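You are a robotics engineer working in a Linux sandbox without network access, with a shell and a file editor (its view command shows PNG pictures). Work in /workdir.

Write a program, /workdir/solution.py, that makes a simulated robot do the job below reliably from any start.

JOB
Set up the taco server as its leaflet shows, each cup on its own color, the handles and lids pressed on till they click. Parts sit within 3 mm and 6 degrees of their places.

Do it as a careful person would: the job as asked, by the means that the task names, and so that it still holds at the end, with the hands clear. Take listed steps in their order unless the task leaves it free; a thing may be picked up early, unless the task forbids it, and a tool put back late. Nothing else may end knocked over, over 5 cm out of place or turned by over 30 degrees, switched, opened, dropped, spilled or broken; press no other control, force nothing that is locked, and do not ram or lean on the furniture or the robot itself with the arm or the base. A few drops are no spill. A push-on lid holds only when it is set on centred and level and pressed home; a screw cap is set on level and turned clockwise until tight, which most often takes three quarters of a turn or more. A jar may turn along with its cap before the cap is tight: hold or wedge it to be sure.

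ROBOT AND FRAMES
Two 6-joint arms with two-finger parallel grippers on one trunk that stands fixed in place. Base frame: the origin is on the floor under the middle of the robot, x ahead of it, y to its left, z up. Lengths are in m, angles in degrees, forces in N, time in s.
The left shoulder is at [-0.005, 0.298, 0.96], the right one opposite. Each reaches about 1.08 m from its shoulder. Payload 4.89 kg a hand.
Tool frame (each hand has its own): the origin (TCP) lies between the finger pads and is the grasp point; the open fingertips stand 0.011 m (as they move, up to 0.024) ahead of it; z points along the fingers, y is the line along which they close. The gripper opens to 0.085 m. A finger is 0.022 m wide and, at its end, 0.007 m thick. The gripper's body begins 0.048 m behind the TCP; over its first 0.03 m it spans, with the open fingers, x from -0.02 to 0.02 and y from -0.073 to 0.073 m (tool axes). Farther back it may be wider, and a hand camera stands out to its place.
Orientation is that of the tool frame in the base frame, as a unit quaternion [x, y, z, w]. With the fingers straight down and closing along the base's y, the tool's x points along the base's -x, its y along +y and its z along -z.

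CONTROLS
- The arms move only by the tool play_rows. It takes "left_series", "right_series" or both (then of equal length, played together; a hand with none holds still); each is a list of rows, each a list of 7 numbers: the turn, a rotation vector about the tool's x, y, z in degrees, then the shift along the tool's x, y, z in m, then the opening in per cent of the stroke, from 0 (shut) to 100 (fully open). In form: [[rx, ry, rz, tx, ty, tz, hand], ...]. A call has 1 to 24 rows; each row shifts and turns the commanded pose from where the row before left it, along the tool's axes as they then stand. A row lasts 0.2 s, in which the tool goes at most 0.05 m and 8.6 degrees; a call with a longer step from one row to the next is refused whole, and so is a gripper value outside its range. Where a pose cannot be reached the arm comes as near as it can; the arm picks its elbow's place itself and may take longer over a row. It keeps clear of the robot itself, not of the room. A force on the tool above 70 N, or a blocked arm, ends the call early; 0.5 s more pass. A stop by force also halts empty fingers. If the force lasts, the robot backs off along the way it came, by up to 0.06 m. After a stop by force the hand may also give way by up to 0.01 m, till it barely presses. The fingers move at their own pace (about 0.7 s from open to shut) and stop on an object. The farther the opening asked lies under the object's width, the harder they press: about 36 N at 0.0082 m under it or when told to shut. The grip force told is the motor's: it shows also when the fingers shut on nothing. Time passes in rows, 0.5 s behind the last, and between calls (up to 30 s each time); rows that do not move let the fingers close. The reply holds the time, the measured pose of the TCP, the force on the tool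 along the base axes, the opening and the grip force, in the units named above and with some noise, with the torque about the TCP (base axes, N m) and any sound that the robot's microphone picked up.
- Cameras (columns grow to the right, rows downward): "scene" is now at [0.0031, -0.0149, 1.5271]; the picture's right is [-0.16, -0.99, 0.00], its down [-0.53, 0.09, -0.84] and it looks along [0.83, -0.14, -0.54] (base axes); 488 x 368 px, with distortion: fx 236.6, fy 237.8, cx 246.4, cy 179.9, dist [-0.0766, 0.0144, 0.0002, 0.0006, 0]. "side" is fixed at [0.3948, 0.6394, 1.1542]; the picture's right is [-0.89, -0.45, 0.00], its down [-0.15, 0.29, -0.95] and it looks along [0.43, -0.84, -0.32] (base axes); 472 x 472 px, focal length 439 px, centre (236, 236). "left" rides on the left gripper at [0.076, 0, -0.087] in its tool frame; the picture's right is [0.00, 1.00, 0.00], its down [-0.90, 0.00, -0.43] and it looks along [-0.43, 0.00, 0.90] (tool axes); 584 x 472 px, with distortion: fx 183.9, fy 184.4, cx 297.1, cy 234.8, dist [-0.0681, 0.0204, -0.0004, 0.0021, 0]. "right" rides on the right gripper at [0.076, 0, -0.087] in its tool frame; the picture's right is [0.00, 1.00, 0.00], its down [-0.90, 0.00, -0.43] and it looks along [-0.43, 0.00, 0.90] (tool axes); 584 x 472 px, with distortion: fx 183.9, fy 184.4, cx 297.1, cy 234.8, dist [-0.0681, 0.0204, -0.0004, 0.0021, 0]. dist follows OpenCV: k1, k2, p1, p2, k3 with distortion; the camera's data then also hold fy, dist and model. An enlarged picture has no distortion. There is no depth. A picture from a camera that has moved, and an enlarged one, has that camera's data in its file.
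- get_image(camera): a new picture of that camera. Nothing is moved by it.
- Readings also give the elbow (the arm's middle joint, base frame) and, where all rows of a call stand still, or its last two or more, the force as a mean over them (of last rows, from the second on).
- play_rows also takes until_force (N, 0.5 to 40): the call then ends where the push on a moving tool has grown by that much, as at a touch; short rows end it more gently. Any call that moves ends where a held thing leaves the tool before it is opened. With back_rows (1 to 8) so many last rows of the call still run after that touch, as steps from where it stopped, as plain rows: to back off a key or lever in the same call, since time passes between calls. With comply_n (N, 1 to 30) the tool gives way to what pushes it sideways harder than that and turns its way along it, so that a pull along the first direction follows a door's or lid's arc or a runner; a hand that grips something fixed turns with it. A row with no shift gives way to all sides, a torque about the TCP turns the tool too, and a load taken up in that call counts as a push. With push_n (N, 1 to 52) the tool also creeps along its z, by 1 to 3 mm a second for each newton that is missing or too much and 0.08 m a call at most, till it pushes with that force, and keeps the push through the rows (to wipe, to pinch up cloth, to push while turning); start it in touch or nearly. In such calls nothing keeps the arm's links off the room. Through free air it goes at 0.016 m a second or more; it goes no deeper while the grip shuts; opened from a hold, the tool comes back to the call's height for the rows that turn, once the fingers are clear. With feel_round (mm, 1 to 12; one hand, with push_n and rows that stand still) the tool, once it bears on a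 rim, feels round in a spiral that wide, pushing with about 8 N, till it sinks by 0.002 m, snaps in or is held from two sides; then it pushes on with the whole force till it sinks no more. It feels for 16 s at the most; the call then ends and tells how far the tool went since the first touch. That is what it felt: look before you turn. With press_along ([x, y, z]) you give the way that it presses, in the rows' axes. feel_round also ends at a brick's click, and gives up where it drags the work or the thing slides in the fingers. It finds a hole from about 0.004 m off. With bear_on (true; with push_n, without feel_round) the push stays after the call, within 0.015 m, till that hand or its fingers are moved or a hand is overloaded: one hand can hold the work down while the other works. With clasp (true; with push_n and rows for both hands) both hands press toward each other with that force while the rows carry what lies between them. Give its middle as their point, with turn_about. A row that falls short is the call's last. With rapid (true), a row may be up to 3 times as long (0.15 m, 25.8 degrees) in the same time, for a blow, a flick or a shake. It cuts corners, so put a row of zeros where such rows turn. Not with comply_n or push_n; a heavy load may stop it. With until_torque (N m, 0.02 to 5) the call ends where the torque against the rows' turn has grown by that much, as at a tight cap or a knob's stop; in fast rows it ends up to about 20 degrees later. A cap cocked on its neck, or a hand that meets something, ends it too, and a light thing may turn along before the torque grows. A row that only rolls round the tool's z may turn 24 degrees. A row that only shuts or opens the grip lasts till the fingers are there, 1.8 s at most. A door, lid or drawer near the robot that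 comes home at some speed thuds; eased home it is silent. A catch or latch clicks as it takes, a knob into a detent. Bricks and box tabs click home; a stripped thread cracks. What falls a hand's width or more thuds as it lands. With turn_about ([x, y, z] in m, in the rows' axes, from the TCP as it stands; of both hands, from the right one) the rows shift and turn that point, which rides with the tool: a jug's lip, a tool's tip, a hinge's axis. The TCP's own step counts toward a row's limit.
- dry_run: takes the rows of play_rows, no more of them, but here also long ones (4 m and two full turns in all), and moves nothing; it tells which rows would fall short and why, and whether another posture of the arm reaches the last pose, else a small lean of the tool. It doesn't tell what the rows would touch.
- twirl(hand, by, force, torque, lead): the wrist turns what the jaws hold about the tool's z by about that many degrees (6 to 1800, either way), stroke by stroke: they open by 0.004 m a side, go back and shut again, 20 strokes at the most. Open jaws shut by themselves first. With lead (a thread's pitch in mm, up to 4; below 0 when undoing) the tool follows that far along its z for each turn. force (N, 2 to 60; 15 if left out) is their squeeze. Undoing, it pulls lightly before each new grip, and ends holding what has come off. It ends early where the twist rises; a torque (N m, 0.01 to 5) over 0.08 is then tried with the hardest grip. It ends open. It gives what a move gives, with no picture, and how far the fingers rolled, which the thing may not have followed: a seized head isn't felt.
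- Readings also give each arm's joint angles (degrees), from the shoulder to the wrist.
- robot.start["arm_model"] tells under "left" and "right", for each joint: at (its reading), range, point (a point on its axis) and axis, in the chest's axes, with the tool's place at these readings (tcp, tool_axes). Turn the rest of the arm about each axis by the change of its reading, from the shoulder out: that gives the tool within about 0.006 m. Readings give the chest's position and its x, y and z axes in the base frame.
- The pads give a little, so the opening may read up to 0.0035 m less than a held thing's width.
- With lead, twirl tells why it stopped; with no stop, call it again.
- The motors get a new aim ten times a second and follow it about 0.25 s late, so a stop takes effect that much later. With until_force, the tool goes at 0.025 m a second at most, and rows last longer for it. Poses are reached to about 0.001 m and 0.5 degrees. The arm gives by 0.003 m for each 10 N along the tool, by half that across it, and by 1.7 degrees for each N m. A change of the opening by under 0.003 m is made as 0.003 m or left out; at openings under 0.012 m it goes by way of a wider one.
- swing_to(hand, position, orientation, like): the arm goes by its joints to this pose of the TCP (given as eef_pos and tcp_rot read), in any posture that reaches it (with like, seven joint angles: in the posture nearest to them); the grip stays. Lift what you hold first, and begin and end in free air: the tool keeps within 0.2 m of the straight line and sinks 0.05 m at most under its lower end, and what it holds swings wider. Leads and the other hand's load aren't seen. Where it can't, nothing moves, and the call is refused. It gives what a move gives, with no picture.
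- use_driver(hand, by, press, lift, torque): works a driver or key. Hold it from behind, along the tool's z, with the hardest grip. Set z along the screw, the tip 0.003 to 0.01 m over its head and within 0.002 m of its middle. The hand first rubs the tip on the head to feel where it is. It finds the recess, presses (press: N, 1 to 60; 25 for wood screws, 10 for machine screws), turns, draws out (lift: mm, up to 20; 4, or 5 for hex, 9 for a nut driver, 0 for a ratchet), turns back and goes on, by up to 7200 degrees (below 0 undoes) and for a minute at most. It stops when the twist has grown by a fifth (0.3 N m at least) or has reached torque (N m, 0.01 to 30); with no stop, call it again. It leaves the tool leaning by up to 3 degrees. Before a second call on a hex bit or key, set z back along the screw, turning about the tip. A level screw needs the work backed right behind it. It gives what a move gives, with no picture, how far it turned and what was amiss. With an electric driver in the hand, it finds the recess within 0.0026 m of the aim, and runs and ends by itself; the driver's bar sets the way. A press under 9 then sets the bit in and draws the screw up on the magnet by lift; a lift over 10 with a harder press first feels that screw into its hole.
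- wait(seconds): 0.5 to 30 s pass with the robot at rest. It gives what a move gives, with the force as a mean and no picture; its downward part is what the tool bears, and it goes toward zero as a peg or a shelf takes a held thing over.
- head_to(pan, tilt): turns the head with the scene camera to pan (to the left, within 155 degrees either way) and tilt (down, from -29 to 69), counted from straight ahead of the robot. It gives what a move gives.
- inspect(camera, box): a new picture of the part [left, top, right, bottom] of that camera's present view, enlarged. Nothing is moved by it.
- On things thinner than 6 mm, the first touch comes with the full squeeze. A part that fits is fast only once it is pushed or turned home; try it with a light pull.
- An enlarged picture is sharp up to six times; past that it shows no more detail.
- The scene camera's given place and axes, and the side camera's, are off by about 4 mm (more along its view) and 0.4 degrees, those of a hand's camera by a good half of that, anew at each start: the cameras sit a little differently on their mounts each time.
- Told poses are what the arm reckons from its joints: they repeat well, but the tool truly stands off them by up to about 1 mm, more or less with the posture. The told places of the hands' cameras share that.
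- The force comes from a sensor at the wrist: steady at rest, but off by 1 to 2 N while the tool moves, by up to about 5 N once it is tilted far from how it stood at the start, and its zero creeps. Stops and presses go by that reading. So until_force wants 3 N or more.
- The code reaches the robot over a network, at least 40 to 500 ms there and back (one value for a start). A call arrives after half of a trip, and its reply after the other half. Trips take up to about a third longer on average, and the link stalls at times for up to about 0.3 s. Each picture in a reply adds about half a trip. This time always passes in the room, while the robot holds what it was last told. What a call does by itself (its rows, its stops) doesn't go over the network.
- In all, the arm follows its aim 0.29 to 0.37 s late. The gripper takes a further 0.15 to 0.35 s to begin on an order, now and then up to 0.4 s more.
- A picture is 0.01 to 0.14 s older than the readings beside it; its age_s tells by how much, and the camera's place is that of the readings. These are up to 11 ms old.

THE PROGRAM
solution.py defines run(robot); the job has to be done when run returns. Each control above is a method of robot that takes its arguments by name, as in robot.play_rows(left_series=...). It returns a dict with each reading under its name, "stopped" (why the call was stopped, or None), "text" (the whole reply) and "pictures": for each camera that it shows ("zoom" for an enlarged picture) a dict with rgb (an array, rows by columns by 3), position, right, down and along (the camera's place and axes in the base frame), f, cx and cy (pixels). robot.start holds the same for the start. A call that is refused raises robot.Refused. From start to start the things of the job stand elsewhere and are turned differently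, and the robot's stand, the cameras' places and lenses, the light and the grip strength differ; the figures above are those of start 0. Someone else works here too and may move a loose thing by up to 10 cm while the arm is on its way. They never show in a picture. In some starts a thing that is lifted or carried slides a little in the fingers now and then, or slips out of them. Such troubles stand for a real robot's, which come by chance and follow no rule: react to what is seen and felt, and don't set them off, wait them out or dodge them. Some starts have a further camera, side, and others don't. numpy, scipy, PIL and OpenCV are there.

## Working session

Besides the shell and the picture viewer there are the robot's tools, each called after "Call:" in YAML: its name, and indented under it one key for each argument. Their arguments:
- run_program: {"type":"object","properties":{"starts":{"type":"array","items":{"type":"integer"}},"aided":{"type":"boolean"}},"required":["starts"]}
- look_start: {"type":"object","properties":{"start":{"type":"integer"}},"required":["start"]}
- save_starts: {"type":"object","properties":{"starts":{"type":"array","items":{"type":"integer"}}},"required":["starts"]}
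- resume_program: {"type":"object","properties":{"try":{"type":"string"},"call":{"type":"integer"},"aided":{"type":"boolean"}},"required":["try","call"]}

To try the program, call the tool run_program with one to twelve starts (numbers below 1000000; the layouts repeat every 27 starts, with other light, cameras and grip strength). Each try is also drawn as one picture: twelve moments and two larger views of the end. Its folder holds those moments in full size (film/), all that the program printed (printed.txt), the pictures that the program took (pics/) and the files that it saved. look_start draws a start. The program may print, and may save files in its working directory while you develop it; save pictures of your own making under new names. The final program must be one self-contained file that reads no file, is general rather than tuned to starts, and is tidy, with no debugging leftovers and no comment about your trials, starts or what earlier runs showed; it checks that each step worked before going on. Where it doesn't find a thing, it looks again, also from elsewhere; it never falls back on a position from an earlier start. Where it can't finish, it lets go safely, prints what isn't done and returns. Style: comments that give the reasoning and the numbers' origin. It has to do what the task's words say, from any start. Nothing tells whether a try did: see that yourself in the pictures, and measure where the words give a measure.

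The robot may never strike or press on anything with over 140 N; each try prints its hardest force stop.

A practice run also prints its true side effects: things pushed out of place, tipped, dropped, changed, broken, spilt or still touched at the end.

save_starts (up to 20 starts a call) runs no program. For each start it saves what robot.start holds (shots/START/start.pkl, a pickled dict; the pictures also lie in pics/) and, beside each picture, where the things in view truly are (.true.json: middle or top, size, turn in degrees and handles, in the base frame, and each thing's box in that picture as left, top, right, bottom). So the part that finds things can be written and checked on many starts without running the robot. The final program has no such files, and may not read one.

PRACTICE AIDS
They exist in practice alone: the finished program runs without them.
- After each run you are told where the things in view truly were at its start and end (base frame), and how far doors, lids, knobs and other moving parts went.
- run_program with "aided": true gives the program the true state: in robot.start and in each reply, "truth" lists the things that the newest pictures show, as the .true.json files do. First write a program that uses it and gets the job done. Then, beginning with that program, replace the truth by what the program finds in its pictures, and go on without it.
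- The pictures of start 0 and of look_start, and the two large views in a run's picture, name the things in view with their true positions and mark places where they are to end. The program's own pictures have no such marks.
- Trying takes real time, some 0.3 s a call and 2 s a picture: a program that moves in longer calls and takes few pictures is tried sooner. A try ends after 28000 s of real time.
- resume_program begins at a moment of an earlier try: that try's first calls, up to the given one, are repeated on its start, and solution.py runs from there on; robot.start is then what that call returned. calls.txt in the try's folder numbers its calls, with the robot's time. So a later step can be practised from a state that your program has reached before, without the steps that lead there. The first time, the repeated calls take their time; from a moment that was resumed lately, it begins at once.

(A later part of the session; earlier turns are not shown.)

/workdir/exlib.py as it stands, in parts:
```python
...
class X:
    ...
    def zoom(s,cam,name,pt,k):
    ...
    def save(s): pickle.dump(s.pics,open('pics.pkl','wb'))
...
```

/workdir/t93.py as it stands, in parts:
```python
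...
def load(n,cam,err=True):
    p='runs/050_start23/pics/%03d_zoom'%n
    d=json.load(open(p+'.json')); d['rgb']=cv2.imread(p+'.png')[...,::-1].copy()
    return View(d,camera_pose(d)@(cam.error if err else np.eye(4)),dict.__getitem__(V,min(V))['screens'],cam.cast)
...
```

Call:
run_program:
  starts: [301,305,309,313,317,320]

```text
start 301: the program ran to its end; ended at 815 s after 440 calls; force stops 0; side effects: none; picture: runs/056_start301/film.png
truly, at the start (base frame, m): taco server base middle [0.733, -0.266, 0.75], turned -87.0 degrees; rack divider middle [0.706, 0.072, 0.77], turned -75.0 degrees; rack divider middle [0.715, 0.037, 0.77], turned -75.0 degrees; rack divider middle [0.725, 0.002, 0.77], turned -75.0 degrees; rack divider middle [0.734, -0.033, 0.77], turned -75.0 degrees; taco shell middle [0.911, 0.072, 0.775], turned -92.0 degrees; taco shell middle [0.909, 0.018, 0.775], turned -92.0 degrees; taco shell middle [0.906, -0.036, 0.775], turned -92.0 degrees; tie rod middle [0.891, -0.296, 0.766], turned 179.0 degrees; guacamole cup middle [0.725, -0.568, 0.759], turned 124.0 degrees; dip spoon middle [0.93, -0.357, 0.79], turned -91.0 degrees; salsa cup middle [0.93, -0.527, 0.759], turned -121.0 degrees; dip spoon middle [0.929, -0.392, 0.79], turned -91.0 degrees; sour cream cup middle [0.821, -0.486, 0.759], turned 11.0 degrees; dip spoon middle [0.929, -0.427, 0.79], turned -91.0 degrees; carrying handle middle [0.933, -0.182, 0.771], turned -1.0 degrees
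truly, at the end (base frame, m): taco server base middle [0.733, -0.267, 0.75], turned -88.0 degrees; rack divider middle [0.733, -0.286, 0.776], turned -88.0 degrees; rack divider middle [0.731, -0.243, 0.776], turned -88.0 degrees; rack divider middle [0.73, -0.199, 0.776], turned -88.0 degrees; rack divider middle [0.728, -0.155, 0.776], turned -88.0 degrees; taco shell middle [0.729, -0.177, 0.787], turned -88.0 degrees; taco shell middle [0.732, -0.264, 0.787], turned -88.0 degrees; taco shell middle [0.731, -0.22, 0.787], turned -88.0 degrees; tie rod middle [0.8, -0.221, 0.785], turned 3.0 degrees; guacamole cup middle [0.8, -0.34, 0.77], turned 113.0 degrees; dip spoon middle [0.674, -0.389, 0.791], turned -87.0 degrees; salsa cup middle [0.736, -0.343, 0.77], turned -107.0 degrees; dip spoon middle [0.738, -0.386, 0.791], turned -88.0 degrees; sour cream cup middle [0.672, -0.345, 0.77], turned 24.0 degrees; dip spoon middle [0.802, -0.384, 0.791], turned -88.0 degrees; carrying handle middle [0.726, -0.119, 0.774], turned -88.0 degrees
The taco server is set up.

start 305: the program ran to its end; ended at 1029 s after 471 calls; force stops 0; side effects: none; picture: runs/056_start305/film.png
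truly, at the start (base frame, m): taco server base middle [0.728, -0.337, 0.75], turned -95.0 degrees; rack divider middle [0.685, 0.024, 0.77], turned -91.0 degrees; rack divider middle [0.684, -0.012, 0.77], turned -91.0 degrees; rack divider middle [0.683, -0.048, 0.77], turned -91.0 degrees; rack divider middle [0.683, -0.084, 0.77], turned -91.0 degrees; taco shell middle [0.908, 0.079, 0.767], turned -81.0 degrees; taco shell middle [0.879, -0.047, 0.775], turned -85.0 degrees; taco shell middle [0.884, -0.101, 0.775], turned -85.0 degrees; tie rod middle [0.911, -0.354, 0.766], turned 172.0 degrees; guacamole cup middle [0.824, -0.58, 0.759], turned 142.0 degrees; dip spoon middle [0.942, -0.419, 0.79], turned -99.0 degrees; salsa cup middle [0.982, -0.597, 0.759], turned 178.0 degrees; dip spoon middle [0.937, -0.454, 0.79], turned -99.0 degrees; sour cream cup middle [0.668, -0.674, 0.759], turned -163.0 degrees; dip spoon middle [0.932, -0.489, 0.79], turned -99.0 degrees; carrying handle middle [0.926, -0.159, 0.765], turned -91.0 degrees
truly, at the end (base frame, m): taco server base middle [0.728, -0.337, 0.75], turned -95.0 degrees; rack divider middle [0.726, -0.357, 0.776], turned -95.0 degrees; rack divider middle [0.73, -0.313, 0.776], turned -95.0 degrees; rack divider middle [0.734, -0.269, 0.776], turned -95.0 degrees; rack divider middle [0.738, -0.225, 0.776], turned -95.0 degrees; taco shell middle [0.735, -0.246, 0.787], turned -95.0 degrees; taco shell middle [0.729, -0.336, 0.787], turned -95.0 degrees; taco shell middle [0.732, -0.292, 0.787], turned -95.0 degrees; tie rod middle [0.801, -0.301, 0.785], turned -5.0 degrees; guacamole cup middle [0.786, -0.418, 0.77], turned -177.0 degrees; dip spoon middle [0.654, -0.451, 0.791], turned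 -95.0 degrees; salsa cup middle [0.722, -0.413, 0.77], turned -179.0 degrees; dip spoon middle [0.718, -0.457, 0.791], turned -95.0 degrees; sour cream cup middle [0.658, -0.407, 0.77], turned -133.0 degrees; dip spoon middle [0.781, -0.462, 0.791], turned -95.0 degrees; carrying handle middle [0.741, -0.19, 0.774], turned -95.0 degrees
Trying again: the lid is not where it was.
The taco server is set up.

start 309: the program ran to its end; ended at 941 s after 460 calls; force stops 0; side effects: none; picture: runs/056_start309/film.png
truly, at the start (base frame, m): taco server base middle [0.729, -0.378, 0.75], turned -88.0 degrees; rack divider middle [0.702, -0.034, 0.77], turned -82.0 degrees; rack divider middle [0.707, -0.07, 0.77], turned -82.0 degrees; rack divider middle [0.713, -0.106, 0.77], turned -82.0 degrees; rack divider middle [0.718, -0.141, 0.77], turned -82.0 degrees; taco shell middle [0.896, -0.033, 0.775], turned -91.0 degrees; taco shell middle [0.895, -0.087, 0.775], turned -91.0 degrees; taco shell middle [0.894, -0.141, 0.775], turned -91.0 degrees; tie rod middle [0.923, -0.397, 0.766], turned 175.0 degrees; guacamole cup middle [0.793, -0.637, 0.759], turned 26.0 degrees; dip spoon middle [0.958, -0.46, 0.79], turned -95.0 degrees; salsa cup middle [0.905, -0.616, 0.759], turned -39.0 degrees; dip spoon middle [0.954, -0.495, 0.79], turned -95.0 degrees; sour cream cup middle [0.809, -0.79, 0.759], turned -69.0 degrees; dip spoon middle [0.951, -0.53, 0.79], turned -95.0 degrees; carrying handle middle [0.974, -0.286, 0.771], turned -5.0 degrees
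truly, at the end (base frame, m): taco server base middle [0.729, -0.379, 0.75], turned -88.0 degrees; rack divider middle [0.729, -0.398, 0.776], turned -88.0 degrees; rack divider middle [0.728, -0.354, 0.776], turned -88.0 degrees; rack divider middle [0.726, -0.311, 0.776], turned -88.0 degrees; rack divider middle [0.724, -0.267, 0.776], turned -88.0 degrees; taco shell middle [0.725, -0.289, 0.787], turned -88.0 degrees; taco shell middle [0.729, -0.376, 0.787], turned -88.0 degrees; taco shell middle [0.726, -0.333, 0.787], turned -88.0 degrees; tie rod middle [0.796, -0.334, 0.785], turned -178.0 degrees; guacamole cup middle [0.796, -0.452, 0.77], turned 20.0 degrees; dip spoon middle [0.669, -0.501, 0.791], turned -88.0 degrees; salsa cup middle [0.732, -0.455, 0.77], turned -25.0 degrees; dip spoon middle [0.797, -0.497, 0.791], turned -88.0 degrees; sour cream cup middle [0.668, -0.456, 0.77], turned -23.0 degrees; dip spoon middle [0.733, -0.498, 0.791], turned -87.0 degrees; carrying handle middle [0.734, -0.527, 0.774], turned -88.0 degrees
The taco server is set up.

start 313: the program ran to its end; ended at 1182 s after 629 calls; force stops 0; side effects: none; picture: runs/056_start313/film.png
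truly, at the start (base frame, m): taco server base middle [0.721, -0.338, 0.75], turned -87.0 degrees; rack divider middle [0.693, -0.023, 0.77], turned -85.0 degrees; rack divider middle [0.696, -0.059, 0.77], turned -85.0 degrees; rack divider middle [0.699, -0.095, 0.77], turned -85.0 degrees; rack divider middle [0.702, -0.131, 0.77], turned -85.0 degrees; taco shell middle [0.879, 0.044, 0.775], turned -78.0 degrees; taco shell middle [0.89, -0.009, 0.775], turned -78.0 degrees; taco shell middle [0.689, 0.069, 0.767], turned -103.0 degrees; tie rod middle [0.908, -0.34, 0.766], turned -180.0 degrees; guacamole cup middle [0.943, -0.683, 0.759], turned -87.0 degrees; dip spoon middle [0.948, -0.4, 0.79], turned -90.0 degrees; salsa cup middle [0.846, -0.568, 0.759], turned -178.0 degrees; dip spoon middle [0.948, -0.435, 0.79], turned -90.0 degrees; sour cream cup middle [0.686, -0.564, 0.759], turned -10.0 degrees; dip spoon middle [0.948, -0.47, 0.79], turned -90.0 degrees; carrying handle middle [0.948, -0.225, 0.771], turned 0.0 degrees
truly, at the end (base frame, m): taco server base middle [0.721, -0.338, 0.75], turned -87.0 degrees; rack divider middle [0.72, -0.314, 0.776], turned -87.0 degrees; rack divider middle [0.717, -0.27, 0.776], turned -87.0 degrees; rack divider middle [0.722, -0.358, 0.776], turned -87.0 degrees; rack divider middle [0.715, -0.226, 0.776], turned -87.0 degrees; taco shell middle [0.716, -0.248, 0.787], turned -87.0 degrees; taco shell middle [0.721, -0.336, 0.787], turned -87.0 degrees; taco shell middle [0.718, -0.292, 0.787], turned -87.0 degrees; tie rod middle [0.787, -0.292, 0.785], turned -177.0 degrees; guacamole cup middle [0.789, -0.41, 0.77], turned -94.0 degrees; dip spoon middle [0.727, -0.458, 0.791], turned -87.0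 degrees; salsa cup middle [0.726, -0.413, 0.77], turned -170.0 degrees; dip spoon middle [0.791, -0.454, 0.791], turned -86.0 degrees; sour cream cup middle [0.662, -0.417, 0.77], turned 7.0 degrees; dip spoon middle [0.663, -0.462, 0.791], turned -87.0 degrees; carrying handle middle [0.713, -0.19, 0.774], turned -87.0 degrees
Trying again: stopped in row 21 (right hand): the held thing left the tool; the commanded pose is now the measured one.
Trying again: the handle needs another grip.
Trying again: the handle needs another grip.
Trying again: the handle needs another grip.
Trying again: the handle needs another grip.
Trying again: the handle needs another grip.
Trying again: the handle needs another grip.
The taco server is set up.

start 317: the program ran to its end; ended at 940 s after 454 calls; force stops 0; side effects: none; picture: runs/056_start317/film.png
truly, at the start (base frame, m): taco server base middle [0.717, -0.319, 0.75], turned 82.0 degrees; rack divider middle [0.701, 0.034, 0.77], turned -97.0 degrees; rack divider middle [0.696, -0.002, 0.77], turned -97.0 degrees; rack divider middle [0.691, -0.037, 0.77], turned -97.0 degrees; rack divider middle [0.687, -0.073, 0.77], turned -97.0 degrees; taco shell middle [0.881, 0.047, 0.775], turned -71.0 degrees; taco shell middle [0.898, -0.004, 0.775], turned -71.0 degrees; taco shell middle [0.915, -0.055, 0.775], turned -71.0 degrees; tie rod middle [0.884, -0.329, 0.766], turned 177.0 degrees; guacamole cup middle [0.736, -0.561, 0.759], turned 179.0 degrees; dip spoon middle [0.921, -0.391, 0.79], turned -93.0 degrees; salsa cup middle [0.835, -0.693, 0.759], turned -19.0 degrees; dip spoon middle [0.92, -0.426, 0.79], turned -93.0 degrees; sour cream cup middle [0.84, -0.549, 0.759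], turned 29.0 degrees; dip spoon middle [0.918, -0.46, 0.79], turned -93.0 degrees; carrying handle middle [0.929, -0.216, 0.771], turned -3.0 degrees
truly, at the end (base frame, m): taco server base middle [0.717, -0.319, 0.75], turned 82.0 degrees; rack divider middle [0.701, -0.43, 0.776], turned 82.0 degrees; rack divider middle [0.708, -0.387, 0.776], turned 82.0 degrees; rack divider middle [0.714, -0.343, 0.776], turned 82.0 degrees; rack divider middle [0.72, -0.299, 0.776], turned 82.0 degrees; taco shell middle [0.704, -0.408, 0.787], turned -98.0 degrees; taco shell middle [0.716, -0.321, 0.787], turned -98.0 degrees; taco shell middle [0.711, -0.366, 0.787], turned -98.0 degrees; tie rod middle [0.643, -0.351, 0.785], turned -8.0 degrees; guacamole cup middle [0.665, -0.235, 0.77], turned -142.0 degrees; dip spoon middle [0.797, -0.209, 0.791], turned 82.0 degrees; salsa cup middle [0.728, -0.244, 0.77], turned 22.0 degrees; dip spoon middle [0.733, -0.2, 0.791], turned 82.0 degrees; sour cream cup middle [0.791, -0.253, 0.77], turned 46.0 degrees; dip spoon middle [0.67, -0.191, 0.791], turned 82.0 degrees; carrying handle middle [0.696, -0.466, 0.774], turned -98.0 degrees
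The taco server is set up.

start 320: the program ran to its end; ended at 1080 s after 564 calls; force stops 0; side effects: none; picture: runs/056_start320/film.png
truly, at the start (base frame, m): taco server base middle [0.76, -0.368, 0.75], turned -95.0 degrees; rack divider middle [0.74, -0.01, 0.77], turned -99.0 degrees; rack divider middle [0.735, -0.045, 0.77], turned -99.0 degrees; rack divider middle [0.729, -0.081, 0.77], turned -99.0 degrees; rack divider middle [0.724, -0.117, 0.77], turned -99.0 degrees; taco shell middle [0.922, 0.023, 0.767], turned -87.0 degrees; taco shell middle [0.892, -0.105, 0.775], turned -90.0 degrees; taco shell middle [0.892, -0.159, 0.775], turned -90.0 degrees; tie rod middle [0.908, -0.39, 0.766], turned -180.0 degrees; guacamole cup middle [0.692, -0.783, 0.759], turned -130.0 degrees; dip spoon middle [0.948, -0.45, 0.79], turned -90.0 degrees; salsa cup middle [0.96, -0.648, 0.759], turned 84.0 degrees; dip spoon middle [0.948, -0.485, 0.79], turned -90.0 degrees; sour cream cup middle [0.841, -0.744, 0.759], turned 124.0 degrees; dip spoon middle [0.948, -0.52, 0.79], turned -90.0 degrees; carrying handle middle [0.999, -0.221, 0.765], turned 162.0 degrees
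truly, at the end (base frame, m): taco server base middle [0.755, -0.373, 0.75], turned -97.0 degrees; rack divider middle [0.758, -0.35, 0.776], turned -97.0 degrees; rack divider middle [0.752, -0.393, 0.776], turned -97.0 degrees; rack divider middle [0.763, -0.306, 0.776], turned -97.0 degrees; rack divider middle [0.769, -0.262, 0.776], turned -97.0 degrees; taco shell middle [0.766, -0.284, 0.787], turned -98.0 degrees; taco shell middle [0.756, -0.371, 0.787], turned -98.0 degrees; taco shell middle [0.761, -0.328, 0.787], turned -98.0 degrees; tie rod middle [0.828, -0.34, 0.785], turned 172.0 degrees; guacamole cup middle [0.809, -0.457, 0.77], turned -70.0 degrees; dip spoon middle [0.802, -0.501, 0.791], turned -98.0 degrees; salsa cup middle [0.746, -0.449, 0.77], turned 90.0 degrees; dip spoon middle [0.739, -0.493, 0.791], turned -98.0 degrees; sour cream cup middle [0.682, -0.44, 0.77], turned 137.0 degrees; dip spoon middle [0.676, -0.484, 0.791], turned -98.0 degrees; carrying handle middle [0.774, -0.227, 0.774], turned 83.0 degrees
Trying again: the tie rod needs another grip.
Trying again: the tie rod does not go into its place.
Trying again: the tie rod needs another grip.
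Trying again: the tie rod needs another grip.
The taco server is set up.
```

```bash
cd /workdir && cat src/k_job.py src/z_run.py; cat chk.py | head -60; ls runs/056_start313 runs/056_start313/pics | tail -12
```

```text
# --------------------------------------------------------------------------
# The job
# --------------------------------------------------------------------------

class Job:
    PATIENCE = 10  # setbacks at one place
    PRESSES = (15, 25, 35, 45, 52)  # newtons; a push fit takes up to 45

    def __init__(self, robot):
        self.rig = Rig(robot)
        self.room = Room(self.rig)
        self.survey = Survey(self.room)
        self.steps = seats_in_order()
        self.due = []       # the seats of the steps that have been begun
        self.hand = None    # the handling that is under way
        self.upset = False  # has something gone wrong since the last look round?

    def handle(self, part, arm=None):
        """Put an arm to work on a part, with the other arm out of its way."""
        arm = arm or self.rig.arms[0]
        self.survey.park(self.rig.other(arm))
        if not arm.camera.trued:
            self.survey.true_up(arm.camera)
        self.hand = Handling(self.survey, arm, part)
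        return self.hand

    def plan(self, seat, parts):
        """One of the parts and its next move: into the seat or else to a handier place."""
        planners = [Planner(self.room, part, seat) for part in parts]
        for move in (Planner.direct, Planner.staged, Planner.pushed):
            plans = list(filter(all, zip(planners, map(move, planners))))
            if plans:  # the most awkward part goes first, while there is most room on the base
                planner, transfer = max(plans, key=lambda plan: (plan[0].part.astray, plan[1].cost))
                push = planner.is_doubtful(transfer.grip) and planner.pushed()
                return planner.part, push or transfer
        return None

    def make_room(self, parts):
        """A seated fellow that hems in one of the parts, and the move that takes it away."""
        pairs = [(norm(seat.part.middle - part.middle), seat) for part in parts for seat in self.due
                 if seat.part and seat.shape is part.shape and not seat.locked]
        for distance, seat in sorted(pairs, key=lambda pair: pair[0]):
            transfer = distance < 0.1 and Planner(self.room, seat.part, seat).staged()
            if transfer:
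                return seat.vacate(), transfer
        return None

    def choose(self, seat, parts):
        """The next move toward filling the seat. What has fallen on the base goes first."""
        in_the_way = [part for part in parts if self.room.is_on_base(part.cloud()[:, :3])]
        for group in (in_the_way, [part for part in parts if part not in in_the_way]):
            choice = self.plan(seat, group) or self.make_room(group)
            if choice:
                return choice
        for part in parts:
            self.survey.miss(part)
        raise Lost(f'no {seat.shape.name} is in sight and in reach')

    def make_move(self, seat, part, transfer):
        """Carry out one move. Tells whether the part is now in the seat, the right way round."""
        hand, base = self.handle(part, transfer.arm), self.room.base
        last_move = seat.holds(transfer.goal @ shift(-seat.short * seat.outward), base)
        if part.shape is SPOON:  # it may roll on its stem: only a grip on its bowl sets it square
            last_move &= transfer.grip.width < 6 * MM
        seat.failed_grips.append(transfer.grip)  # until it has proved itself
        part.berths = [part.pose, transfer.goal]
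        if transfer.grip.width:
            hand.take(transfer.grip)
            if self.room.is_on_base(place_of(transfer.goal)):
                self.rig.clicked = False
                hand.insert(seat, transfer.goal)
                seat.clicked, seat.adopted, part.astray = self.rig.clicked, False, False
                hand.let_go(seat.short * seat.outward[2])
            else:
                hand.lay_down(transfer.goal)
                hand.let_go()
            seat.failed_grips.pop()
        else:
            hand.push_aside(transfer.grip, transfer.goal)
        return last_move

    def bring(self, seat):
        """Fetch a part and put it into the seat, unless one has fallen into it."""
        room, parts = self.room, self.room.loose(seat.shape)
        for part in parts:
            if not seat.adopted and part.astray and seat.holds(part.pose, room.base, seat.snap):
                self.handle(part).hover()
                seat.adopted = True
                return part
        part, transfer = self.choose(seat, parts)
        if part in parts and part.shape is DIVIDER and part.pose[2, 2] > 0.9:
            self.handle(part).look_from_the_side()
            part, transfer = self.choose(seat, [part])
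        for _ in range(5):
            if self.make_move(seat, part, transfer):
                return part
            self.survey.trace_all()
            parts = [each for each in parts if each is part or each.astray]
            part, transfer = self.choose(seat, parts)
        raise Setback(f'no grip serves for the {part.shape.name}')

    def is_home(self, seat, views):
        """Measure a seat's part in some views, and compare with its place."""
        part = seat.part
        if seat.clicked:
            part.pose = self.room.base.pose @ seat.pose
        fit = best_fit(part.shape, part.pose, views, (3 * MM, 3 * MM, 3 * MM, 2, 2, 2),
                       (1 * MM, 1 * MM, 0.7 * MM, 0.5, 0.5, 0.5), self.room.screens(but=part))
        if fit.seen > 15:
            if fit.score < 0.25:
                raise Setback(f'the {part.shape.name} is not in its place')
            part.pose = fit.pose
        return seat.holds(part.pose, self.room.base)

    def check(self, seat):
        """Is the part at its place, as seen from where the hand is now?"""
        views = self.survey.views_on_base(self.hand.arm, seat.part.surround(0.05))
        return self.is_home(seat, views)

    def finish(self, seat):
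        """Bring a part that has entered its seat all the way home. Tells whether it is."""
        shape, hand = seat.shape, self.hand
        home = self.check(seat)
        if seat.snap and not seat.clicked:
            # A press would wedge a part that does not stand square.
            square = seat.holds(seat.part.pose, self.room.base, seat.snap)
            home = seat.clicked = square and hand.press(self.PRESSES)
        elif not home and shape is ROD:
            hand.shove(seat)
            home = self.check(seat)
        elif not home and (seat.clicked or shape in (DIVIDER, SPOON)):
            hand.press(self.PRESSES[:1])
            home = self.check(seat)
        return home

    def install(self, seat):
        if seat.part:
            self.handle(seat.part).hover()
        else:
            seat.part = self.bring(seat)
            seat.part.seated, seat.part.astray = True, False
            # Another fallen part may have been leaning on this one.
            self.upset = any(part.astray for part in self.room.parts)
        seat.done = self.finish(seat)
        if not seat.done:
            raise Setback(f'the {seat.shape.name} does not sit right')

    def reopen(self, seat, reason):
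        """Note a setback at a seat. A loose part in it is looked at anew, from all sides."""
        print(f'Trying again: {reason}.')
        self.upset, seat.done = True, False
        seat.setbacks += 1
        if seat.part and not seat.locked and seat.setbacks < self.PATIENCE:
            seat.vacate().astray = True

    def review(self):
        """Look whether later work has moved any part off its place."""
        room, arm = self.room, self.handle(self.room.base).arm
        room.travel(arm, room.lookout(arm, room.base.middle, 0.28))
        views = self.survey.views_on_base(arm, room.base.surround(0.04))
        fallen = [(part.pose, part.shape.solids) for part in room.parts if part.astray]
        for seat in filter(lambda seat: seat.done, self.due):
            # A closed cup is measured by its lid, and a fallen part would mislead the fit.
            closed = seat.locked and seat.shape in CUPS.values()
            if not closed and not sunk_share(seat.part.cloud()[:, :3], fallen, 5 * MM):
                try:
                    if not self.is_home(seat, views):
                        raise Setback(f'the {seat.shape.name} has shifted')
                except Setback as setback:
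                    self.reopen(seat, setback)

    def look_round(self, setbacks):
        """Bring the room's model up to date after a setback."""
        self.survey.trace_all()
        if self.survey.stale:
            self.survey.take_stock((0.03, -0.03, 0)[setbacks % 3])  # from other places each time
        self.upset = False
        self.review()

    def open_seats(self):
        return [seat for seat in self.due if not seat.done and seat.setbacks < self.PATIENCE]

    def assemble(self):
        self.survey.begin()
        self.survey.take_stock()
        for step in self.steps:
            self.due += step
            while self.open_seats():
                seat = self.open_seats()[0]
                try:
                    if self.upset:
                        self.look_round(seat.setbacks)
                    else:
                        self.install(seat)
                        if not self.open_seats():
                            self.review()
                except (Setback, self.rig.robot.Refused) as setback:
                    self.survey.stale |= isinstance(setback, Lost)
                    self.reopen(seat, setback)
                    self.free_hand()
            if not all(seat.part for seat in self.due):
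                raise Setback('a step cannot be finished')

    def free_hand(self):
        if self.hand and self.hand.arm.held:
            self.hand.empty()

    def withdraw(self):
        self.free_hand()
        for arm in self.rig.arms:
            self.survey.park(arm)


def run(robot):
    job = Job(robot)
    for work in (job.assemble, job.withdraw):
        try:
            work()
        except (Setback, robot.Refused) as setback:
            print(f'Stopped: {setback}.')
    missing = [seat.shape.name for step in job.steps for seat in step if not seat.done]
    print('Not done: ' + ', '.join(missing) if missing else 'The taco server is set up.')
# chk.py RUNPREFIX: worst true offset (mm, deg) of the listed parts in the last picture
import pickle,glob,sys,numpy as np
W={'sour':-64,'sals':0,'guac':64}
P={'rack':[(x,0,776) for x in(-112,-68,-24,20)],'taco':[(x,0,787) for x in(-90,-46,-2)],'tie ':[(-42,69,785.5)],'dip ':[(120,y,791) for y in W.values()],'carr':[(x,0,774) for x in(-148,148)],**{k:[(76,y,770)] for k,y in W.items()}}
for d in sorted(glob.glob('runs/%s*'%sys.argv[1])):
    h=open(sorted(glob.glob(d+'/views*.pkl'))[-1],'rb')
    while h.peek(1): T=pickle.load(h)['truth']
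    g=lambda t:np.array(t[[k for k in t if 'middle' in k or 'cent' in k][0]]); y=lambda t:t[[k for k in t if 'turn' in k or 'yaw' in k][0]]
    b=[t for t in T if 'base' in t['name']][0]; a=np.radians(y(b)); R=np.array([[np.cos(a),np.sin(a),0],[-np.sin(a),np.cos(a),0],[0,0,1]]); o=[]
    for t in T:
        k=t['name'][:4]
        if t is b or k not in P: continue
        p=R@(g(t)-g(b)*(1,1,0))*1e3; o.append((min(np.linalg.norm(p-q) for q in P[k]),abs((y(t)-y(b)+90)%180-90)*(k in('rack','taco','dip ','carr')),k))
    print(d[5:],len(o),'%.1f %s'%max(o)[::2],'%.0f'%max(e[1] for e in o),end=' | ')
670_zoom.json
670_zoom.png
671_zoom.json
671_zoom.png
676_zoom.json
676_zoom.png
677_zoom.json
677_zoom.png
679_zoom.json
679_zoom.png
680_zoom.json
680_zoom.png
```

```bash
cd /workdir && cat src/h_grips.py
```

```text
# --------------------------------------------------------------------------
# Ways to hold the parts, and the choice among them
# --------------------------------------------------------------------------

# The tool's pose in the part's frame, the part's width there, and how much it is to be avoided.
Grip = namedtuple('Grip', 'pose width cost')
# One arm takes a part with one grip and brings it to the goal, a pose of the part.
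# With a grip of no width, it pushes the part there with its shut fingertips.
Transfer = namedtuple('Transfer', 'arm grip goal cost')
STAND_OFF = 0.05  # the hand comes and goes along its fingers, from this far off
LIFT = 0.025      # enough to draw any part out of its holder
HOVER = 0.012     # the gap under a held part while it is measured over its place
TILTS = span(45, 7.5)


def pinches(point, across, inward, width, bite, tilts=TILTS, cost=0):
    """Grips that close along across on a point, and reach past it by bite along inward (mm).

    The hand may tilt about the line of closing; the point then lies toward the pads' corner.
    """
    for tilt, spin in itertools.product(tilts, (1, -1)):
        along = swing(turn(across, tilt), inward)
        to_corner = -np.sign(tilt) * np.cross(across, along)
        aside = min(abs(tilt) / 45, 1) * max(PAD_HALF_WIDTH - 0.7 * bite * MM, 0)
        behind = (bite * MM - (PAD_HALF_WIDTH - aside) * (to_corner @ inward)) / (along @ inward)
        tcp = np.multiply(point, MM) - aside * to_corner + (behind - tip_ahead(width * MM)) * along
        yield Grip(frame(tcp, spin * np.cross(across, along), spin * across, along),
                   width * MM, cost + abs(tilt) ** 2 / 50)


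def between_pads(body, tip, inset=0.0):
    """Those of some points that lie between pads which reach to tip, all in the tool's axes."""
    beside = np.abs(body[:, 0] - tip[0])
    return body[(beside < PAD_HALF_WIDTH - inset) & (body[:, 2] < tip[2] - inset)]


def grip_on(body, tip):
    """The middle and the width of what such pads pinch, and how far from opposite they bear on it.

    Gives nothing if they would only meet a slope.
    """
    points, core = between_pads(body, tip), between_pads(body, tip, 2.5 * MM)
    if len(core) < 4 or np.ptp(core[:, 1]) < max(np.ptp(points[:, 1]) - 1.2 * MM, 3 * MM):
        return None
    low, high = points[:, 1].min(), points[:, 1].max()
    one, other = points[points[:, 1] < low + 0.7 * MM], points[points[:, 1] > high - 0.7 * MM]
    askew = np.maximum(one.min(0) - other.max(0), other.min(0) - one.max(0)).clip(0)[::2]
    return (low + high) / 2, high - low, norm(askew) / (high - low)


def divider_grips():
    for y, bite in lattice((0, -45, 45), (18, 13, 8)):
        yield from pinches((0, y, 42), X, -Z, 6, bite, cost=abs(y) + 6 * (18 - bite))


def rod_grips():
    """The rod is held close to its knob. On the board only the pads' corners fit in there."""
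    for roll in (0, 7.5):
        _, across, up = turn(X, roll)[:3, :3].T
        yield from pinches((-15.5, 0, 0), across, -up, 6, 3.8, (0, -36, -45))


def handle_grips():
    bar, both_legs = (0, 0, HANDLE_BAR), 2 * HANDLE_LEG + 9.8
    for roll in TILTS:
        across, _, up = turn(Y, roll)[:3, :3].T
        yield from pinches(bar, across, -up, 9.8, 9, TILTS[::2], roll ** 2 / 50)
    yield from pinches((0, 0, 22), Y, -Z, both_legs, 14, cost=15)
    # A lying handle is taken aslant by its legs, so that a quarter turn stands it up.
    # A steeper grip only serves to lay it down where there is more room.
    for flip in HANDLE.alike:
        down = -(HANDLE.rests[-1] @ flip)[2, :3]
        tilts = np.r_[TILTS, np.sign(down[0]) * np.array([51, 57])]
        yield from pinches((0, 0, 17), Y, down, both_legs, 5, tilts)
        for y in (0, -12, 12):
            yield from pinches((0, y, HANDLE_BAR), np.cross(down, Y), down, 9.8, 4,
                               cost=20 + abs(y))
        for side in (1, -1):
            yield from pinches((0, side * HANDLE_LEG, 17), Y, down, 9.8, 5, tilts, 50)


def cup_grips():
    """The cup is widest in its top 10 mm. Taken from below, it can be turned onto its side."""
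    yield from pinches((0, 0, CUP_HEIGHT), Y, -Z, 54, 16, span(55, 11))
    yield from pinches((0, 0, CUP_HEIGHT - 10), Y, Z, 54, 6, (-55, -45, 45, 55))


def lid_grips():
    yield from pinches((0, 0, LID_KNOB_TOP), Y, -Z, 17.5, 11, span(55, 11))
    # Upside down, it is taken by its rim and turned over.
    yield from pinches((0, 0, 2), Y, Z, 60, 8, (-62, -55, -45, 45, 55, 62))


def spoon_grips():
    yield from pinches((0, 0, 93), Y, -Z, 4.4, 24)
    for across, bite in itertools.product(swing(turn(Z, np.arange(0, 360, 15)), X), (4, 2.5)):
        inward = np.cross(across, Z)
        yield from pinches((0, 0, 53), across, inward, 8, bite, (40, 50, 58), 120 / bite)


def shell_grips():
    top = (0, 0, SHELL_HEIGHT)
    for roll in (0, 8, -8):  # less than its walls lean out by, so the pads still meet the rims
        across, _, up = turn(Y, roll)[:3, :3].T
        yield from pinches(top, across, -up, 34.3 * up[2], 11, span(60, 7.5), 10 * abs(roll))
    # Between two other shells there is room for the pads, but not for their carriers.
    for bite, cost in ((6.5, 25), (4.5, 60)):
        yield from pinches(top, X, -Z, 34.3, bite, cost=cost)
    # To reach far out, the hand leans over so much that one fingertip meets a wall.
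    for roll in (22, -22):
        across, _, up = turn(Y, roll)[:3, :3].T
        for grip in pinches(top, across, -up, 35, 12, span(30, 15), 150):
            y = between_pads(carry(inv(grip.pose), SHELL.body), tip_ahead(grip.width) * Z)[:, 1]
            yield Grip(grip.pose @ shift((y.min() + y.max()) / 2 * Y), np.ptp(y), grip.cost)


def round_grips(shape, grips):
    """The grips from all round a round part."""
    grips = list(grips)
    return [grip._replace(pose=spin @ grip.pose) for spin in shape.alike for grip in grips]


GRIPS = {
    DIVIDER: list(divider_grips()),
    ROD: round_grips(ROD, rod_grips()),
    HANDLE: list(handle_grips()),
    LID: round_grips(LID, lid_grips()),
    SPOON: list(spoon_grips()),
    SHELL: list(shell_grips()),
    **{cup: round_grips(cup, cup_grips()) for cup in CUPS.values()},
}


def makeshift_grips(part):
    """Grips from above on a part that lies anyhow. They do for moving it to a handier place."""
    body = carry(part.pose, part.shape.body) - part.middle
    axes = part.pose[:3, :3].T
    ways = np.vstack([axes, axes * (1, 1, 0), np.cross(axes, Z)])
    ways = unit(ways[(norm(ways) > 0.3) & (np.abs(ways[:, 2]) < 0.7)])
    ways = ways[~np.triu(np.abs(ways @ ways.T) > 0.998, 1).any(0)]  # each of them once
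    for across, tilt in itertools.product(ways, span(40, 20)):
        along = swing(turn(across, tilt), unit(across[2] * across - Z))
        axes = frame(part.middle, np.cross(across, along), across, along)
        local = body @ axes[:3, :3]
        for x in span(part.shape.radius, 8 * MM):
            under = local[np.abs(local[:, 0] - x) < PAD_HALF_WIDTH]
            for bite in np.r_[4:9, 10:32:2] * MM if len(under) else ():
                depth = under[:, 2].min() + bite
                y, width, askew = grip_on(under, (x, 0, depth)) or (0, STROKE, 1)
                crushes = part.shape.brittle and width < 12 * MM  # the jaws overshoot that opening
                if crushes or width > STROKE - 4 * MM or askew > 0.6:
                    continue  # rubber holds up to 30 degrees askew
                tool = shift((x, y, depth - tip_ahead(width)))
                if gap_to(np.c_[local, 0 * local[:, 0]], tool, hand_boxes(width + 3 * MM), MM) > 0:
                    cost = 100 + 150 * askew + abs(x) / MM + tilt ** 2 / 50 + 0.2 / bite
                    for spin in (0, 180):
                        yield Grip(inv(part.pose) @ axes @ tool @ turn(Z, spin), width, cost)


def fingertip_poses():
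    """Tool poses in which the lowest edge of the shut fingertips lies at the origin."""
    corners = lattice((-PAD_HALF_WIDTH, PAD_HALF_WIDTH), (-6.5 * MM, 6.5 * MM), [tip_ahead(0)])
    for tilt, axis, yaw in itertools.product((0, 20, -20, 40, -40), (X, Y), range(0, 360, 30)):
        tool = turn(Z, yaw) @ DOWN @ turn(axis, tilt)
        tips = swing(tool, corners)
        yield moved_to(tool, -tips[tips[:, 2] < tips[:, 2].min() + MM].mean(0))


class Planner:
    """Chooses the arm and the grip that bring a part to its seat, or a step nearer to that."""

    # The gap left on either side of the part as the fingers pass it, and what a tight one costs.
    GAPS = ((6 * MM, 0), (4 * MM, 8), (2.5 * MM, 20), (1.5 * MM, 45))
    # From the table's edge to a part's middle. Broad parts jut out, for a finger to get under them.
    INSETS = {DIVIDER: 8 * MM, SHELL: 8 * MM, HANDLE: 50 * MM}

    def __init__(self, room, part, seat=None):
        self.room, self.part, self.seat = room, part, seat
        self.cloud = room.obstacles(but=part)
        room.map_roof()

    def opening(self, tool, width):
        """The widest opening with which the hand comes and goes there, and its cost."""
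        cloud = self.cloud[norm(self.cloud[:, :3] - place_of(tool)) < 0.25]

        def clear(back, opening):
            gap = 0.7 * MM + 0.05 * back
            return self.room.clearance(tool @ shift(-back * Z), opening, cloud, gap) >= gap

        for gap, cost in self.GAPS if clear(0, width) else ():
            opening = np.clip(width + 2 * gap, 12 * MM, STROKE)  # the jaws overshoot smaller ones
            if all(clear(back, opening) for back in np.linspace(0, STAND_OFF, 4)):
                return opening, cost
        return None, np.inf

    def strain(self, arm, tools, outward):
        """The arm's strain on its way to the tool poses and off along outward."""
        stops = np.array([tools, tools @ shift(-STAND_OFF * Z), shift(outward) @ tools])
        return np.where(self.room.allows(arm, stops), arm.posture(stops)[2], np.inf).max(0)

    def screening(self, arm, tools, point):
        """By how many millimetres, up to 20, the arm comes too near the head's sight of a point."""
        centres, radii = arm.spheres(tools)
        beside = norm(np.cross(centres - point, unit(place_of(self.room.rig.head.mount) - point)))
        return np.clip(20 - (beside - radii).min(-1) / MM, 0, 20)

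    def price(self, grip):
        """A grip that has failed is tried less gladly, and so is any that closes the same way."""
        alike = [other for other in self.seat.failed_grips if abs(other.width - grip.width) < 2 * MM
                 and abs(other.pose[:3, 1] @ grip.pose[:3, 1]) > 0.95]
        same = [other for other in alike if np.allclose(grip.pose, other.pose, atol=5e-3)]
        return grip.cost + 15 * (len(alike) + len(same))

    def transfer(self, grips, start, goal, outward=LIFT * Z, spins=()):
        """The best transfer from one pose to another, which is entered against outward."""
        alike = self.part.shape.alike
        goals = goal @ np.array([*alike, *spins])
        poses = np.array([grip.pose for grip in grips])
        takes, leaves = start @ poses, goals @ poses[:, None]
        prices = [self.price(grip) for grip in grips]
        over_goal = carry(goal, self.part.shape.middle) + outward
        # The right arm has all of the base in easy reach, and its camera is trued up already.
        costs = np.array([
            (self.strain(arm, takes, LIFT * Z) + prices)[:, None]
            + self.strain(arm, leaves, outward) + 40 * (arm.side == 'left')
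            + 0.5 * self.screening(arm, shift(outward) @ leaves, over_goal)
            + 0.02 * (np.abs(arm.posture(takes)[1])[:, None] + np.abs(arm.posture(leaves)[1]))
            for arm in self.room.rig.arms])
        costs += 40 * (2 + takes[:, None, 2, 2] + leaves[..., 2, 2])  # upright is best
        costs[..., len(alike):] += 100  # it takes another grip to turn the part right
        best, tightness = Transfer(None, None, None, np.inf), {}
        for a, g, k in zip(*np.unravel_index(np.argsort(costs, axis=None)[:1500], costs.shape)):
            if costs[a, g, k] >= best.cost:
                break
            if g not in tightness:
                tightness[g] = self.opening(takes[g], grips[g].width)[1]
            cost = costs[a, g, k] + tightness[g]
            if cost < best.cost:
                cost += self.opening(leaves[g, k], grips[g].width)[1]
            if cost < best.cost:
                best = Transfer(self.room.rig.arms[a], grips[g], goals[k], cost)
        return best if best.arm else None

    def direct(self, start=None):
        """The best transfer into the seat."""
        part, seat, base = self.part, self.seat, self.room.base.pose
        # A hand that leans by over 60 degrees sees too little of a handle's holes to find them.
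        grips = [grip for grip in GRIPS[part.shape]
                 if part.shape is not HANDLE or grip.pose[2, 2] < -0.5]
        return self.transfer(grips, part.pose if start is None else start,
                             base @ shift(seat.short * seat.outward) @ seat.pose,
                             swing(base, seat.outward) * (seat.depth - seat.short + HOVER),
                             part.shape.spins)

    def roomiest(self, spots, turns, free, wanted):
        """The best spot for each turn of the part and each stretch of the table.

        It has the wanted margin of free cells round it or, on a crowded table, the widest there is.
        """
        room, shape = self.room, self.part.shape
        others = [part for part in room.parts if part is not self.part]
        space = np.minimum(ndimage.distance_transform_edt(free) * CELL, room.distance_from(others))
        space[norm(room.cells - room.rig.arms[0].root) > 0.95] = 0
        stretches, found = np.floor(spots[:, 1, 3] / 0.1), []
        for turned in turns:
            x, y, _ = carry(turned, shape.middle)
            poses = spots @ shift((-x, -y, 0)) @ shape.grounded(turned, 0)
            margins = space[room.cell_of(carry(poses, shape.wire[::3, :3]))].min(1)
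            for stretch in np.unique(stretches[margins > 6 * MM]):
                best = np.argmax(margins * (stretches == stretch))
                found.append((min(margins[best], wanted), poses[best]))
        return [pose for margin, pose in found if margin == max(margin for margin, _ in found)]

    def on_bare_table(self, rest):
        """Poses on bare table in which the part is turned as in a rest, but for its heading."""
        room = self.room
        # Another kit lies on the table's left half.
        own = room.bare & (room.cells[..., 1] < room.base.middle[1] + 0.35)
        spots = shift(room.cells[::5, ::5][own[::5, ::5]])
        upright_drum = self.part.shape.round_about == 2 and abs(rest[2, 2]) > 0.99
        yaws = np.arange(0, 360, 360 if upright_drum else 45)
        return self.roomiest(spots, turn(Z, yaws) @ rest, room.bare, 0.025)

    def at_the_front(self, rest):
        """Poses at the table's front edge, where the hand can come in level with the part."""
        room = self.room
        spots = room.front @ shift(lattice([self.INSETS[self.part.shape]], span(0.8, 0.02), [0]))
        turns = turn(Z, np.arange(0, 360, 90)) @ rest
        return self.roomiest(spots, turns, room.bare | ~room.top, 0.01)

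    def staged(self):
        """A transfer to a place on the table from which the part gets into its seat."""
        part, shape = self.part, self.part.shape
        grips = [grip for grip in (*GRIPS[shape], *makeshift_grips(part))
                 if self.opening(part.pose @ grip.pose, grip.width)[0]]
        # A part that leans, or is held by one end, turns in the jaws: it might fall off the edge.
        flat = norm(six_of(inv(part.pose) @ shape.toppled(part.pose, 0))[3:]) < 8
        sure = [grip for grip in grips if flat and shape in self.INSETS
                and abs(carry(inv(grip.pose), shape.middle)[0]) < 0.02]
        into_the_open = None  # failing that, the next move is found more easily there
        # Set down just as it is turned now, the part will topple into the nearest of its rests.
        for places, turns, grips in ((self.on_bare_table, shape.plain_rests, grips),
                                     (self.on_bare_table, [part.pose], grips),
                                     (self.at_the_front, shape.plain_rests, sure)):
            firsts = [self.transfer(grips, part.pose, pose)
                      for each in turns if grips for pose in places(each)]
            best, least = None, np.inf
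            for first in sorted(filter(None, firsts), key=lambda transfer: transfer.cost):
                into_the_open = into_the_open or first
                lying = shape.toppled(first.goal, self.room.height)
                second = first.cost < least and self.direct(lying)
                if second and first.cost + second.cost < least:
                    best, least = first, first.cost + second.cost
            if best:
                return best
        return into_the_open

    def is_doubtful(self, grip):
        """Is a grip on a fallen part tighter than it is measured, or has one failed before?"""
        tightness = self.opening(self.part.pose @ grip.pose, grip.width)[1]
        shaky = tightness > 10 or len(self.seat.failed_grips) > 1
        return self.part.astray and grip.width and shaky

    def ways_out(self):
        """Level shifts that bring the part into the open without much rubbing, the best first."""
        part, room = self.part, self.room
        body = carry(part.pose, part.shape.body)[::len(part.shape.body) // 400 + 1]
        others = np.vstack([room.clutter[:, :3], *[carry(other.pose, other.shape.body)
                                                   for other in room.parts if other is not part]])
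        others = KDTree(others[others[:, 2] > body[:, 2].min() + 2 * MM])
        longest = np.eye(3)[np.argmax(np.ptp(part.shape.bounds, axis=0))]
        lengthwise = heading(swing(part.pose, longest))
        ways = []
        for way in swing(turn(Z, lengthwise + np.arange(0, 360, 15)), X):
            shifts = np.arange(0, 0.07, 6 * MM)[:, None] * way
            gaps, _ = others.query(body + shifts[:, None], distance_upper_bound=0.025)
            gaps = gaps.clip(0, 0.025)
            rubbing = np.maximum.accumulate((gaps < 1.5 * MM).mean(1))
            gains = (gaps.mean(1) - gaps[0].mean()
                     - 0.2 * (rubbing - rubbing[0]) - 0.02 * norm(shifts))
            on_table = room.top[room.cell_of(body + 1.2 * shifts[:, None])].all(1)
            ways += [(gain, way) for gain, way in zip(gains * on_table, shifts) if gain > 2 * MM]
        return [way for _, way in sorted(ways, key=lambda entry: -entry[0])]

    def pushed(self):
        """A way to push a part that is hemmed in out into the open, from behind its middle."""
        part, room, arm = self.part, self.room, self.room.rig.arms[0]
        body = carry(part.pose, part.shape.body)
        body, foot = np.c_[body, 0 * body[:, 0]], np.r_[part.middle[:2], body[:, 2].min() + 2 * MM]
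        cloud, fingers = self.cloud[norm(self.cloud[:, :3] - foot) < 0.3], hand_boxes(0.0)
        cloud[cloud[:, 3] == CELL, 3] = 0  # a push stops at a touch, so holders need no margin
        stand_offs = shift(np.linspace(0, -STAND_OFF, 4)[:, None] * Z)

        def clear(poses):
            return (all(room.clearance(pose, 0.0, cloud, 1 * MM) >= 1 * MM for pose in poses)
                    and room.allows(arm, poses).all())

        @cache
        def starts(bearing):
            grips, axes = [], shift(foot) @ turn(Z, bearing)
            offsets = lattice([0], span(16, 8), (0, 7))
            for tool, off in itertools.product(fingertip_poses(), offsets):
                tool = axes @ shift(off * MM) @ tool
                if gap_to(body, tool, fingers, 0) > -1.5 * MM:
                    continue  # it would pass the part by
                while any(gap_to(points, tool, fingers, MM) < MM for points in (body[::23], body)):
                    tool = shift(swing(axes, -3 * MM * X)) @ tool
                if clear(tool @ stand_offs):
                    cost = 40 * (1 + tool[2, 2]) + norm(off)
                    grips.append(Grip(inv(part.pose) @ tool, 0.0, cost))
            return sorted(grips, key=self.price)

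        for way in self.ways_out():
            for grip in starts(round(heading(way))):
                sweep = shift(np.linspace(way, 0.15 * way, 6)) @ part.pose @ grip.pose
                if clear(sweep) and clear(sweep[0] @ stand_offs):
                    return Transfer(arm, grip, shift(way) @ part.pose, grip.cost)
        return None
```

```bash
cd /workdir && cat > endz.py <<'E'
# endz.py RUNPREFIX: montage of the last hand-camera zoom of each try
import glob,sys,json
from PIL import Image, ImageDraw
ds=sorted(glob.glob('runs/%s*'%sys.argv[1])); W=620
M=Image.new('RGB',(W*3,W*((len(ds)+2)//3)))
for i,d in enumerate(ds):
    fs=sorted(glob.glob(d+'/pics/*zoom.png'),key=lambda f:int(f.split('/')[-1].split('_')[0]))[-2:]
    f=min(fs,key=lambda f:json.load(open(f[:-3]+'json'))['position'][2])
    im=Image.open(f); s=W/max(im.size); im=im.resize((int(im.width*s),int(im.height*s)))
    ImageDraw.Draw(im).text((4,4),d,fill=(255,0,0)); M.paste(im,(W*(i%3),W*(i//3)))
M.save('/tmp/end_%s.png'%sys.argv[1])
E
python3 endz.py 056; cat ev.sh lg.sh dev_log.py dev_job.py
```

```text
# ev.sh RUN from to: events, moves and close-look scores
bash lg.sh $1 $2 $3 115 | awk '/^[0-9]/{n=$1} /close_look/{i=($3=="cup"||$3=="rod")?5:4; if($i>m)m=$i; c=1; next} /^>>|^!!/{if(c)printf "(%s) ",m; c=0; m=0; sub(/Trying again: (the )?/,""); print n,$0}'
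# lg.sh RUN from to
awk -v a=$2 -v b=$3 '/^[0-9]/{n=$1} /^==/{n=$NF+1} n>=a && n<=b' runs/$1/log.txt | sed "s/{'until_force': \([0-9]*\)}/u\1/; s/best_fit<//; s/'press_along': \[[^]]*\],\?//; s/the force on the tool changed.*/force/; s/ (right hand)//; s/; the commanded pose is now the measured one//; s/  */ /g; s/0\.\([0-9]\)/.\1/g" | cut -c1-${4:-200}
# ---- development only: record views and fits, and save the state for resuming
import pickle, io, time, sys as _sys
SHAPES={s.name:s for s in [BASE,DIVIDER,ROD,HANDLE,LID,SPOON,SHELL,BOARD,LEAFLET,*CUPS.values()]}
CALLS=[]; CAP=1600
class KeyboardError(Exception): pass
class Counted:
    def __init__(s,robot,n=0): s._r=robot; s.n=n; s.start=robot.start; s.Refused=robot.Refused; s.log=globals()['LOG']=open('log.txt','w')
    def __getattr__(s,name):
        def call(**k):
            CALLS.append(1)
            if len(CALLS)>CAP: raise KeyboardError('cap')
            s.n+=1; r=getattr(s._r,name)(**k)
            if name=='play_rows':
                side='right' if 'right_series' in k else 'left'; rows=k[side+'_series']
                print(s.n,side[0],len(rows),'%.1f'%rows[-1][6],{a:b for a,b in k.items() if 'series' not in a} or '',r[side+'_eef_pos'],'F',r[side+'_wrist_force'],'w',r[side+'_width'],r[side+'_gripper_force'],r.get('heard') or '',r.get('stopped') or '',r.get(side+'_mean force') if 'push_n' in k else '',file=s.log,flush=True)
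            if 'truth' in r and r['truth']: s.truth=r['truth']
            return r
        return call
class _P(pickle.Pickler):
    def persistent_id(s,o):
        if isinstance(o,Shape): return ('shape',o.name)
        if isinstance(o,Counted): return ('robot',0)
        if isinstance(o,type) and globals().get(o.__name__) is o: return ('class',o.__name__)
def dump(obj,name):
    with open(name,'wb') as f: _P(f).dump(obj)
def undump(name,robot=None):
    u=pickle.Unpickler(open(name,'rb'))
    u.persistent_load=lambda p: SHAPES[p[1]] if p[0]=='shape' else robot if p[0]=='robot' else globals()[p[1]]
    return u.load()
VIEWS=[]; FITS=[]; LOG=io.StringIO()
def record(robot):
    view0,fit0=Camera.view,Fit.__init__
    def view(s,points):
        v=view0(s,points); v.n=robot.n; v.cam=s.name; v.tool=s.carrier; v.rgb8=v.rgb.astype(np.uint8)
        with open('views%03d.pkl'%(robot.n//100),'ab') as f: pickle.dump(dict(n=v.n,cam=v.cam,tool=v.tool,png=cv2.imencode('.png',v.rgb8)[1],f=v.f,cx=v.centre[0]+.5,cy=v.centre[1]+.5,pose=v.pose,screens=v.screens,cast=v.cast,truth=getattr(robot,'truth',None)),f)
        return v
    def fit(s,shape,pose,views,slack,axes=None,reach=3*MM,screens=(),expected=None):
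        fit0(s,shape,pose,views,slack,axes,reach,screens,expected)
        f=_sys._getframe(1)
        while f.f_code.co_name[0]=='<': f=f.f_back
        if f.f_code.co_name!='find':
            FITS.append(dict(n=robot.n,by=f.f_code.co_name+'<'+f.f_back.f_code.co_name,shape=shape.name,start=pose,pose=s.pose,score=s.score,views=[(v.n,v.pose) for v in views],slack=slack,axes=axes,reach=reach,screens=list(screens),expected=expected))
            print('   fit',shape.name,FITS[-1]['by'],'%.2f'%s.score,[len(h) for h in s.hits],(six_of(inv(pose if expected is None else expected)@s.pose)*[1e3,1e3,1e3,1,1,1]).round(1),file=robot.log,flush=True)
    Camera.view,Fit.__init__=view,fit
    np.set_printoptions(precision=3,suppress=True,linewidth=200)
def keep():
    pickle.dump(dict(views=VIEWS,fits=FITS),open('rec.pkl','wb'))
import traceback
RESUME=None
def run(robot):
    robot=Counted(robot); record(robot)
    import builtins,re
    def pr(*a,**k):
        if 'file' in k: builtins.print(*a,**k)
        else:
            s=re.sub(r'Trying again: |the \w+ arm did not get there: |; the commanded pose is now the measured one|stopped in row \d+ \(\w+ hand\): |\bthe ','',' '.join(map(str,a)))
            builtins.print(robot.n,s,end=' | '); dump(job,'job%d.pkl'%robot.n); builtins.print('!!',*a,file=robot.log)
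    globals()['print']=pr
    inst=Job.install
    def install(job,seat,*a):
        print('==',seat.shape.name,robot.n,file=robot.log); return inst(job,seat,*a)
    Job.install=install
    ch=Job.choose
    def choose(job,seat,parts):
        dump(job,'job%d.pkl'%robot.n); t=time.time(); part,tr=ch(job,seat,parts); room=job.room; g=tr.goal
        where='push' if not tr.grip.width else 'seat' if room.is_on_base(place_of(g)) else 'edge' if carry(inv(room.front),carry(g,part.shape.middle))[0]<.01 else 'table'
        print('>> %s tilt %.0f at'%(part.shape.name,angle_between(part.pose[:3,2],Z)),part.middle,'%s(%s w%.0f t%.0f>%.0f c%.0f) %.0fs'%(where,tr.arm.side[0],tr.grip.width*1e3,angle_between((part.pose@tr.grip.pose)[:3,2],-Z),angle_between((g@tr.grip.pose)[:3,2],-Z),tr.cost,time.time()-t),file=robot.log)
        return part,tr
    Job.choose=choose
    if RESUME:
        job=undump(RESUME[0],robot); job.rig.robot=robot; robot.n=RESUME[1]; ts=Survey.take_stock; Survey.begin=lambda s:0
        def skip(s): Survey.take_stock=ts
        Survey.take_stock=skip; job.due=[]; job.rig.note(robot.start)
        for p in job.room.parts: p.berths=getattr(p,"berths",[])
        for st in job.steps:
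            for q in st: q.failed_grips=getattr(q,'failed_grips',[]); q.setbacks=min(q.setbacks,1)
    else: job=Job(robot)
    if 'inject' in globals(): inject(job,robot)
    try:
        for work in (job.assemble, job.withdraw):
            try: work()
            except Setback as setback: pr('Stopped:',setback)
        pr([seat.shape.name for step in job.steps for seat in step if not seat.done][:1] or 'ALL DONE')
    except Exception: pr(traceback.format_exc()[-700:])
    finally: keep()
```

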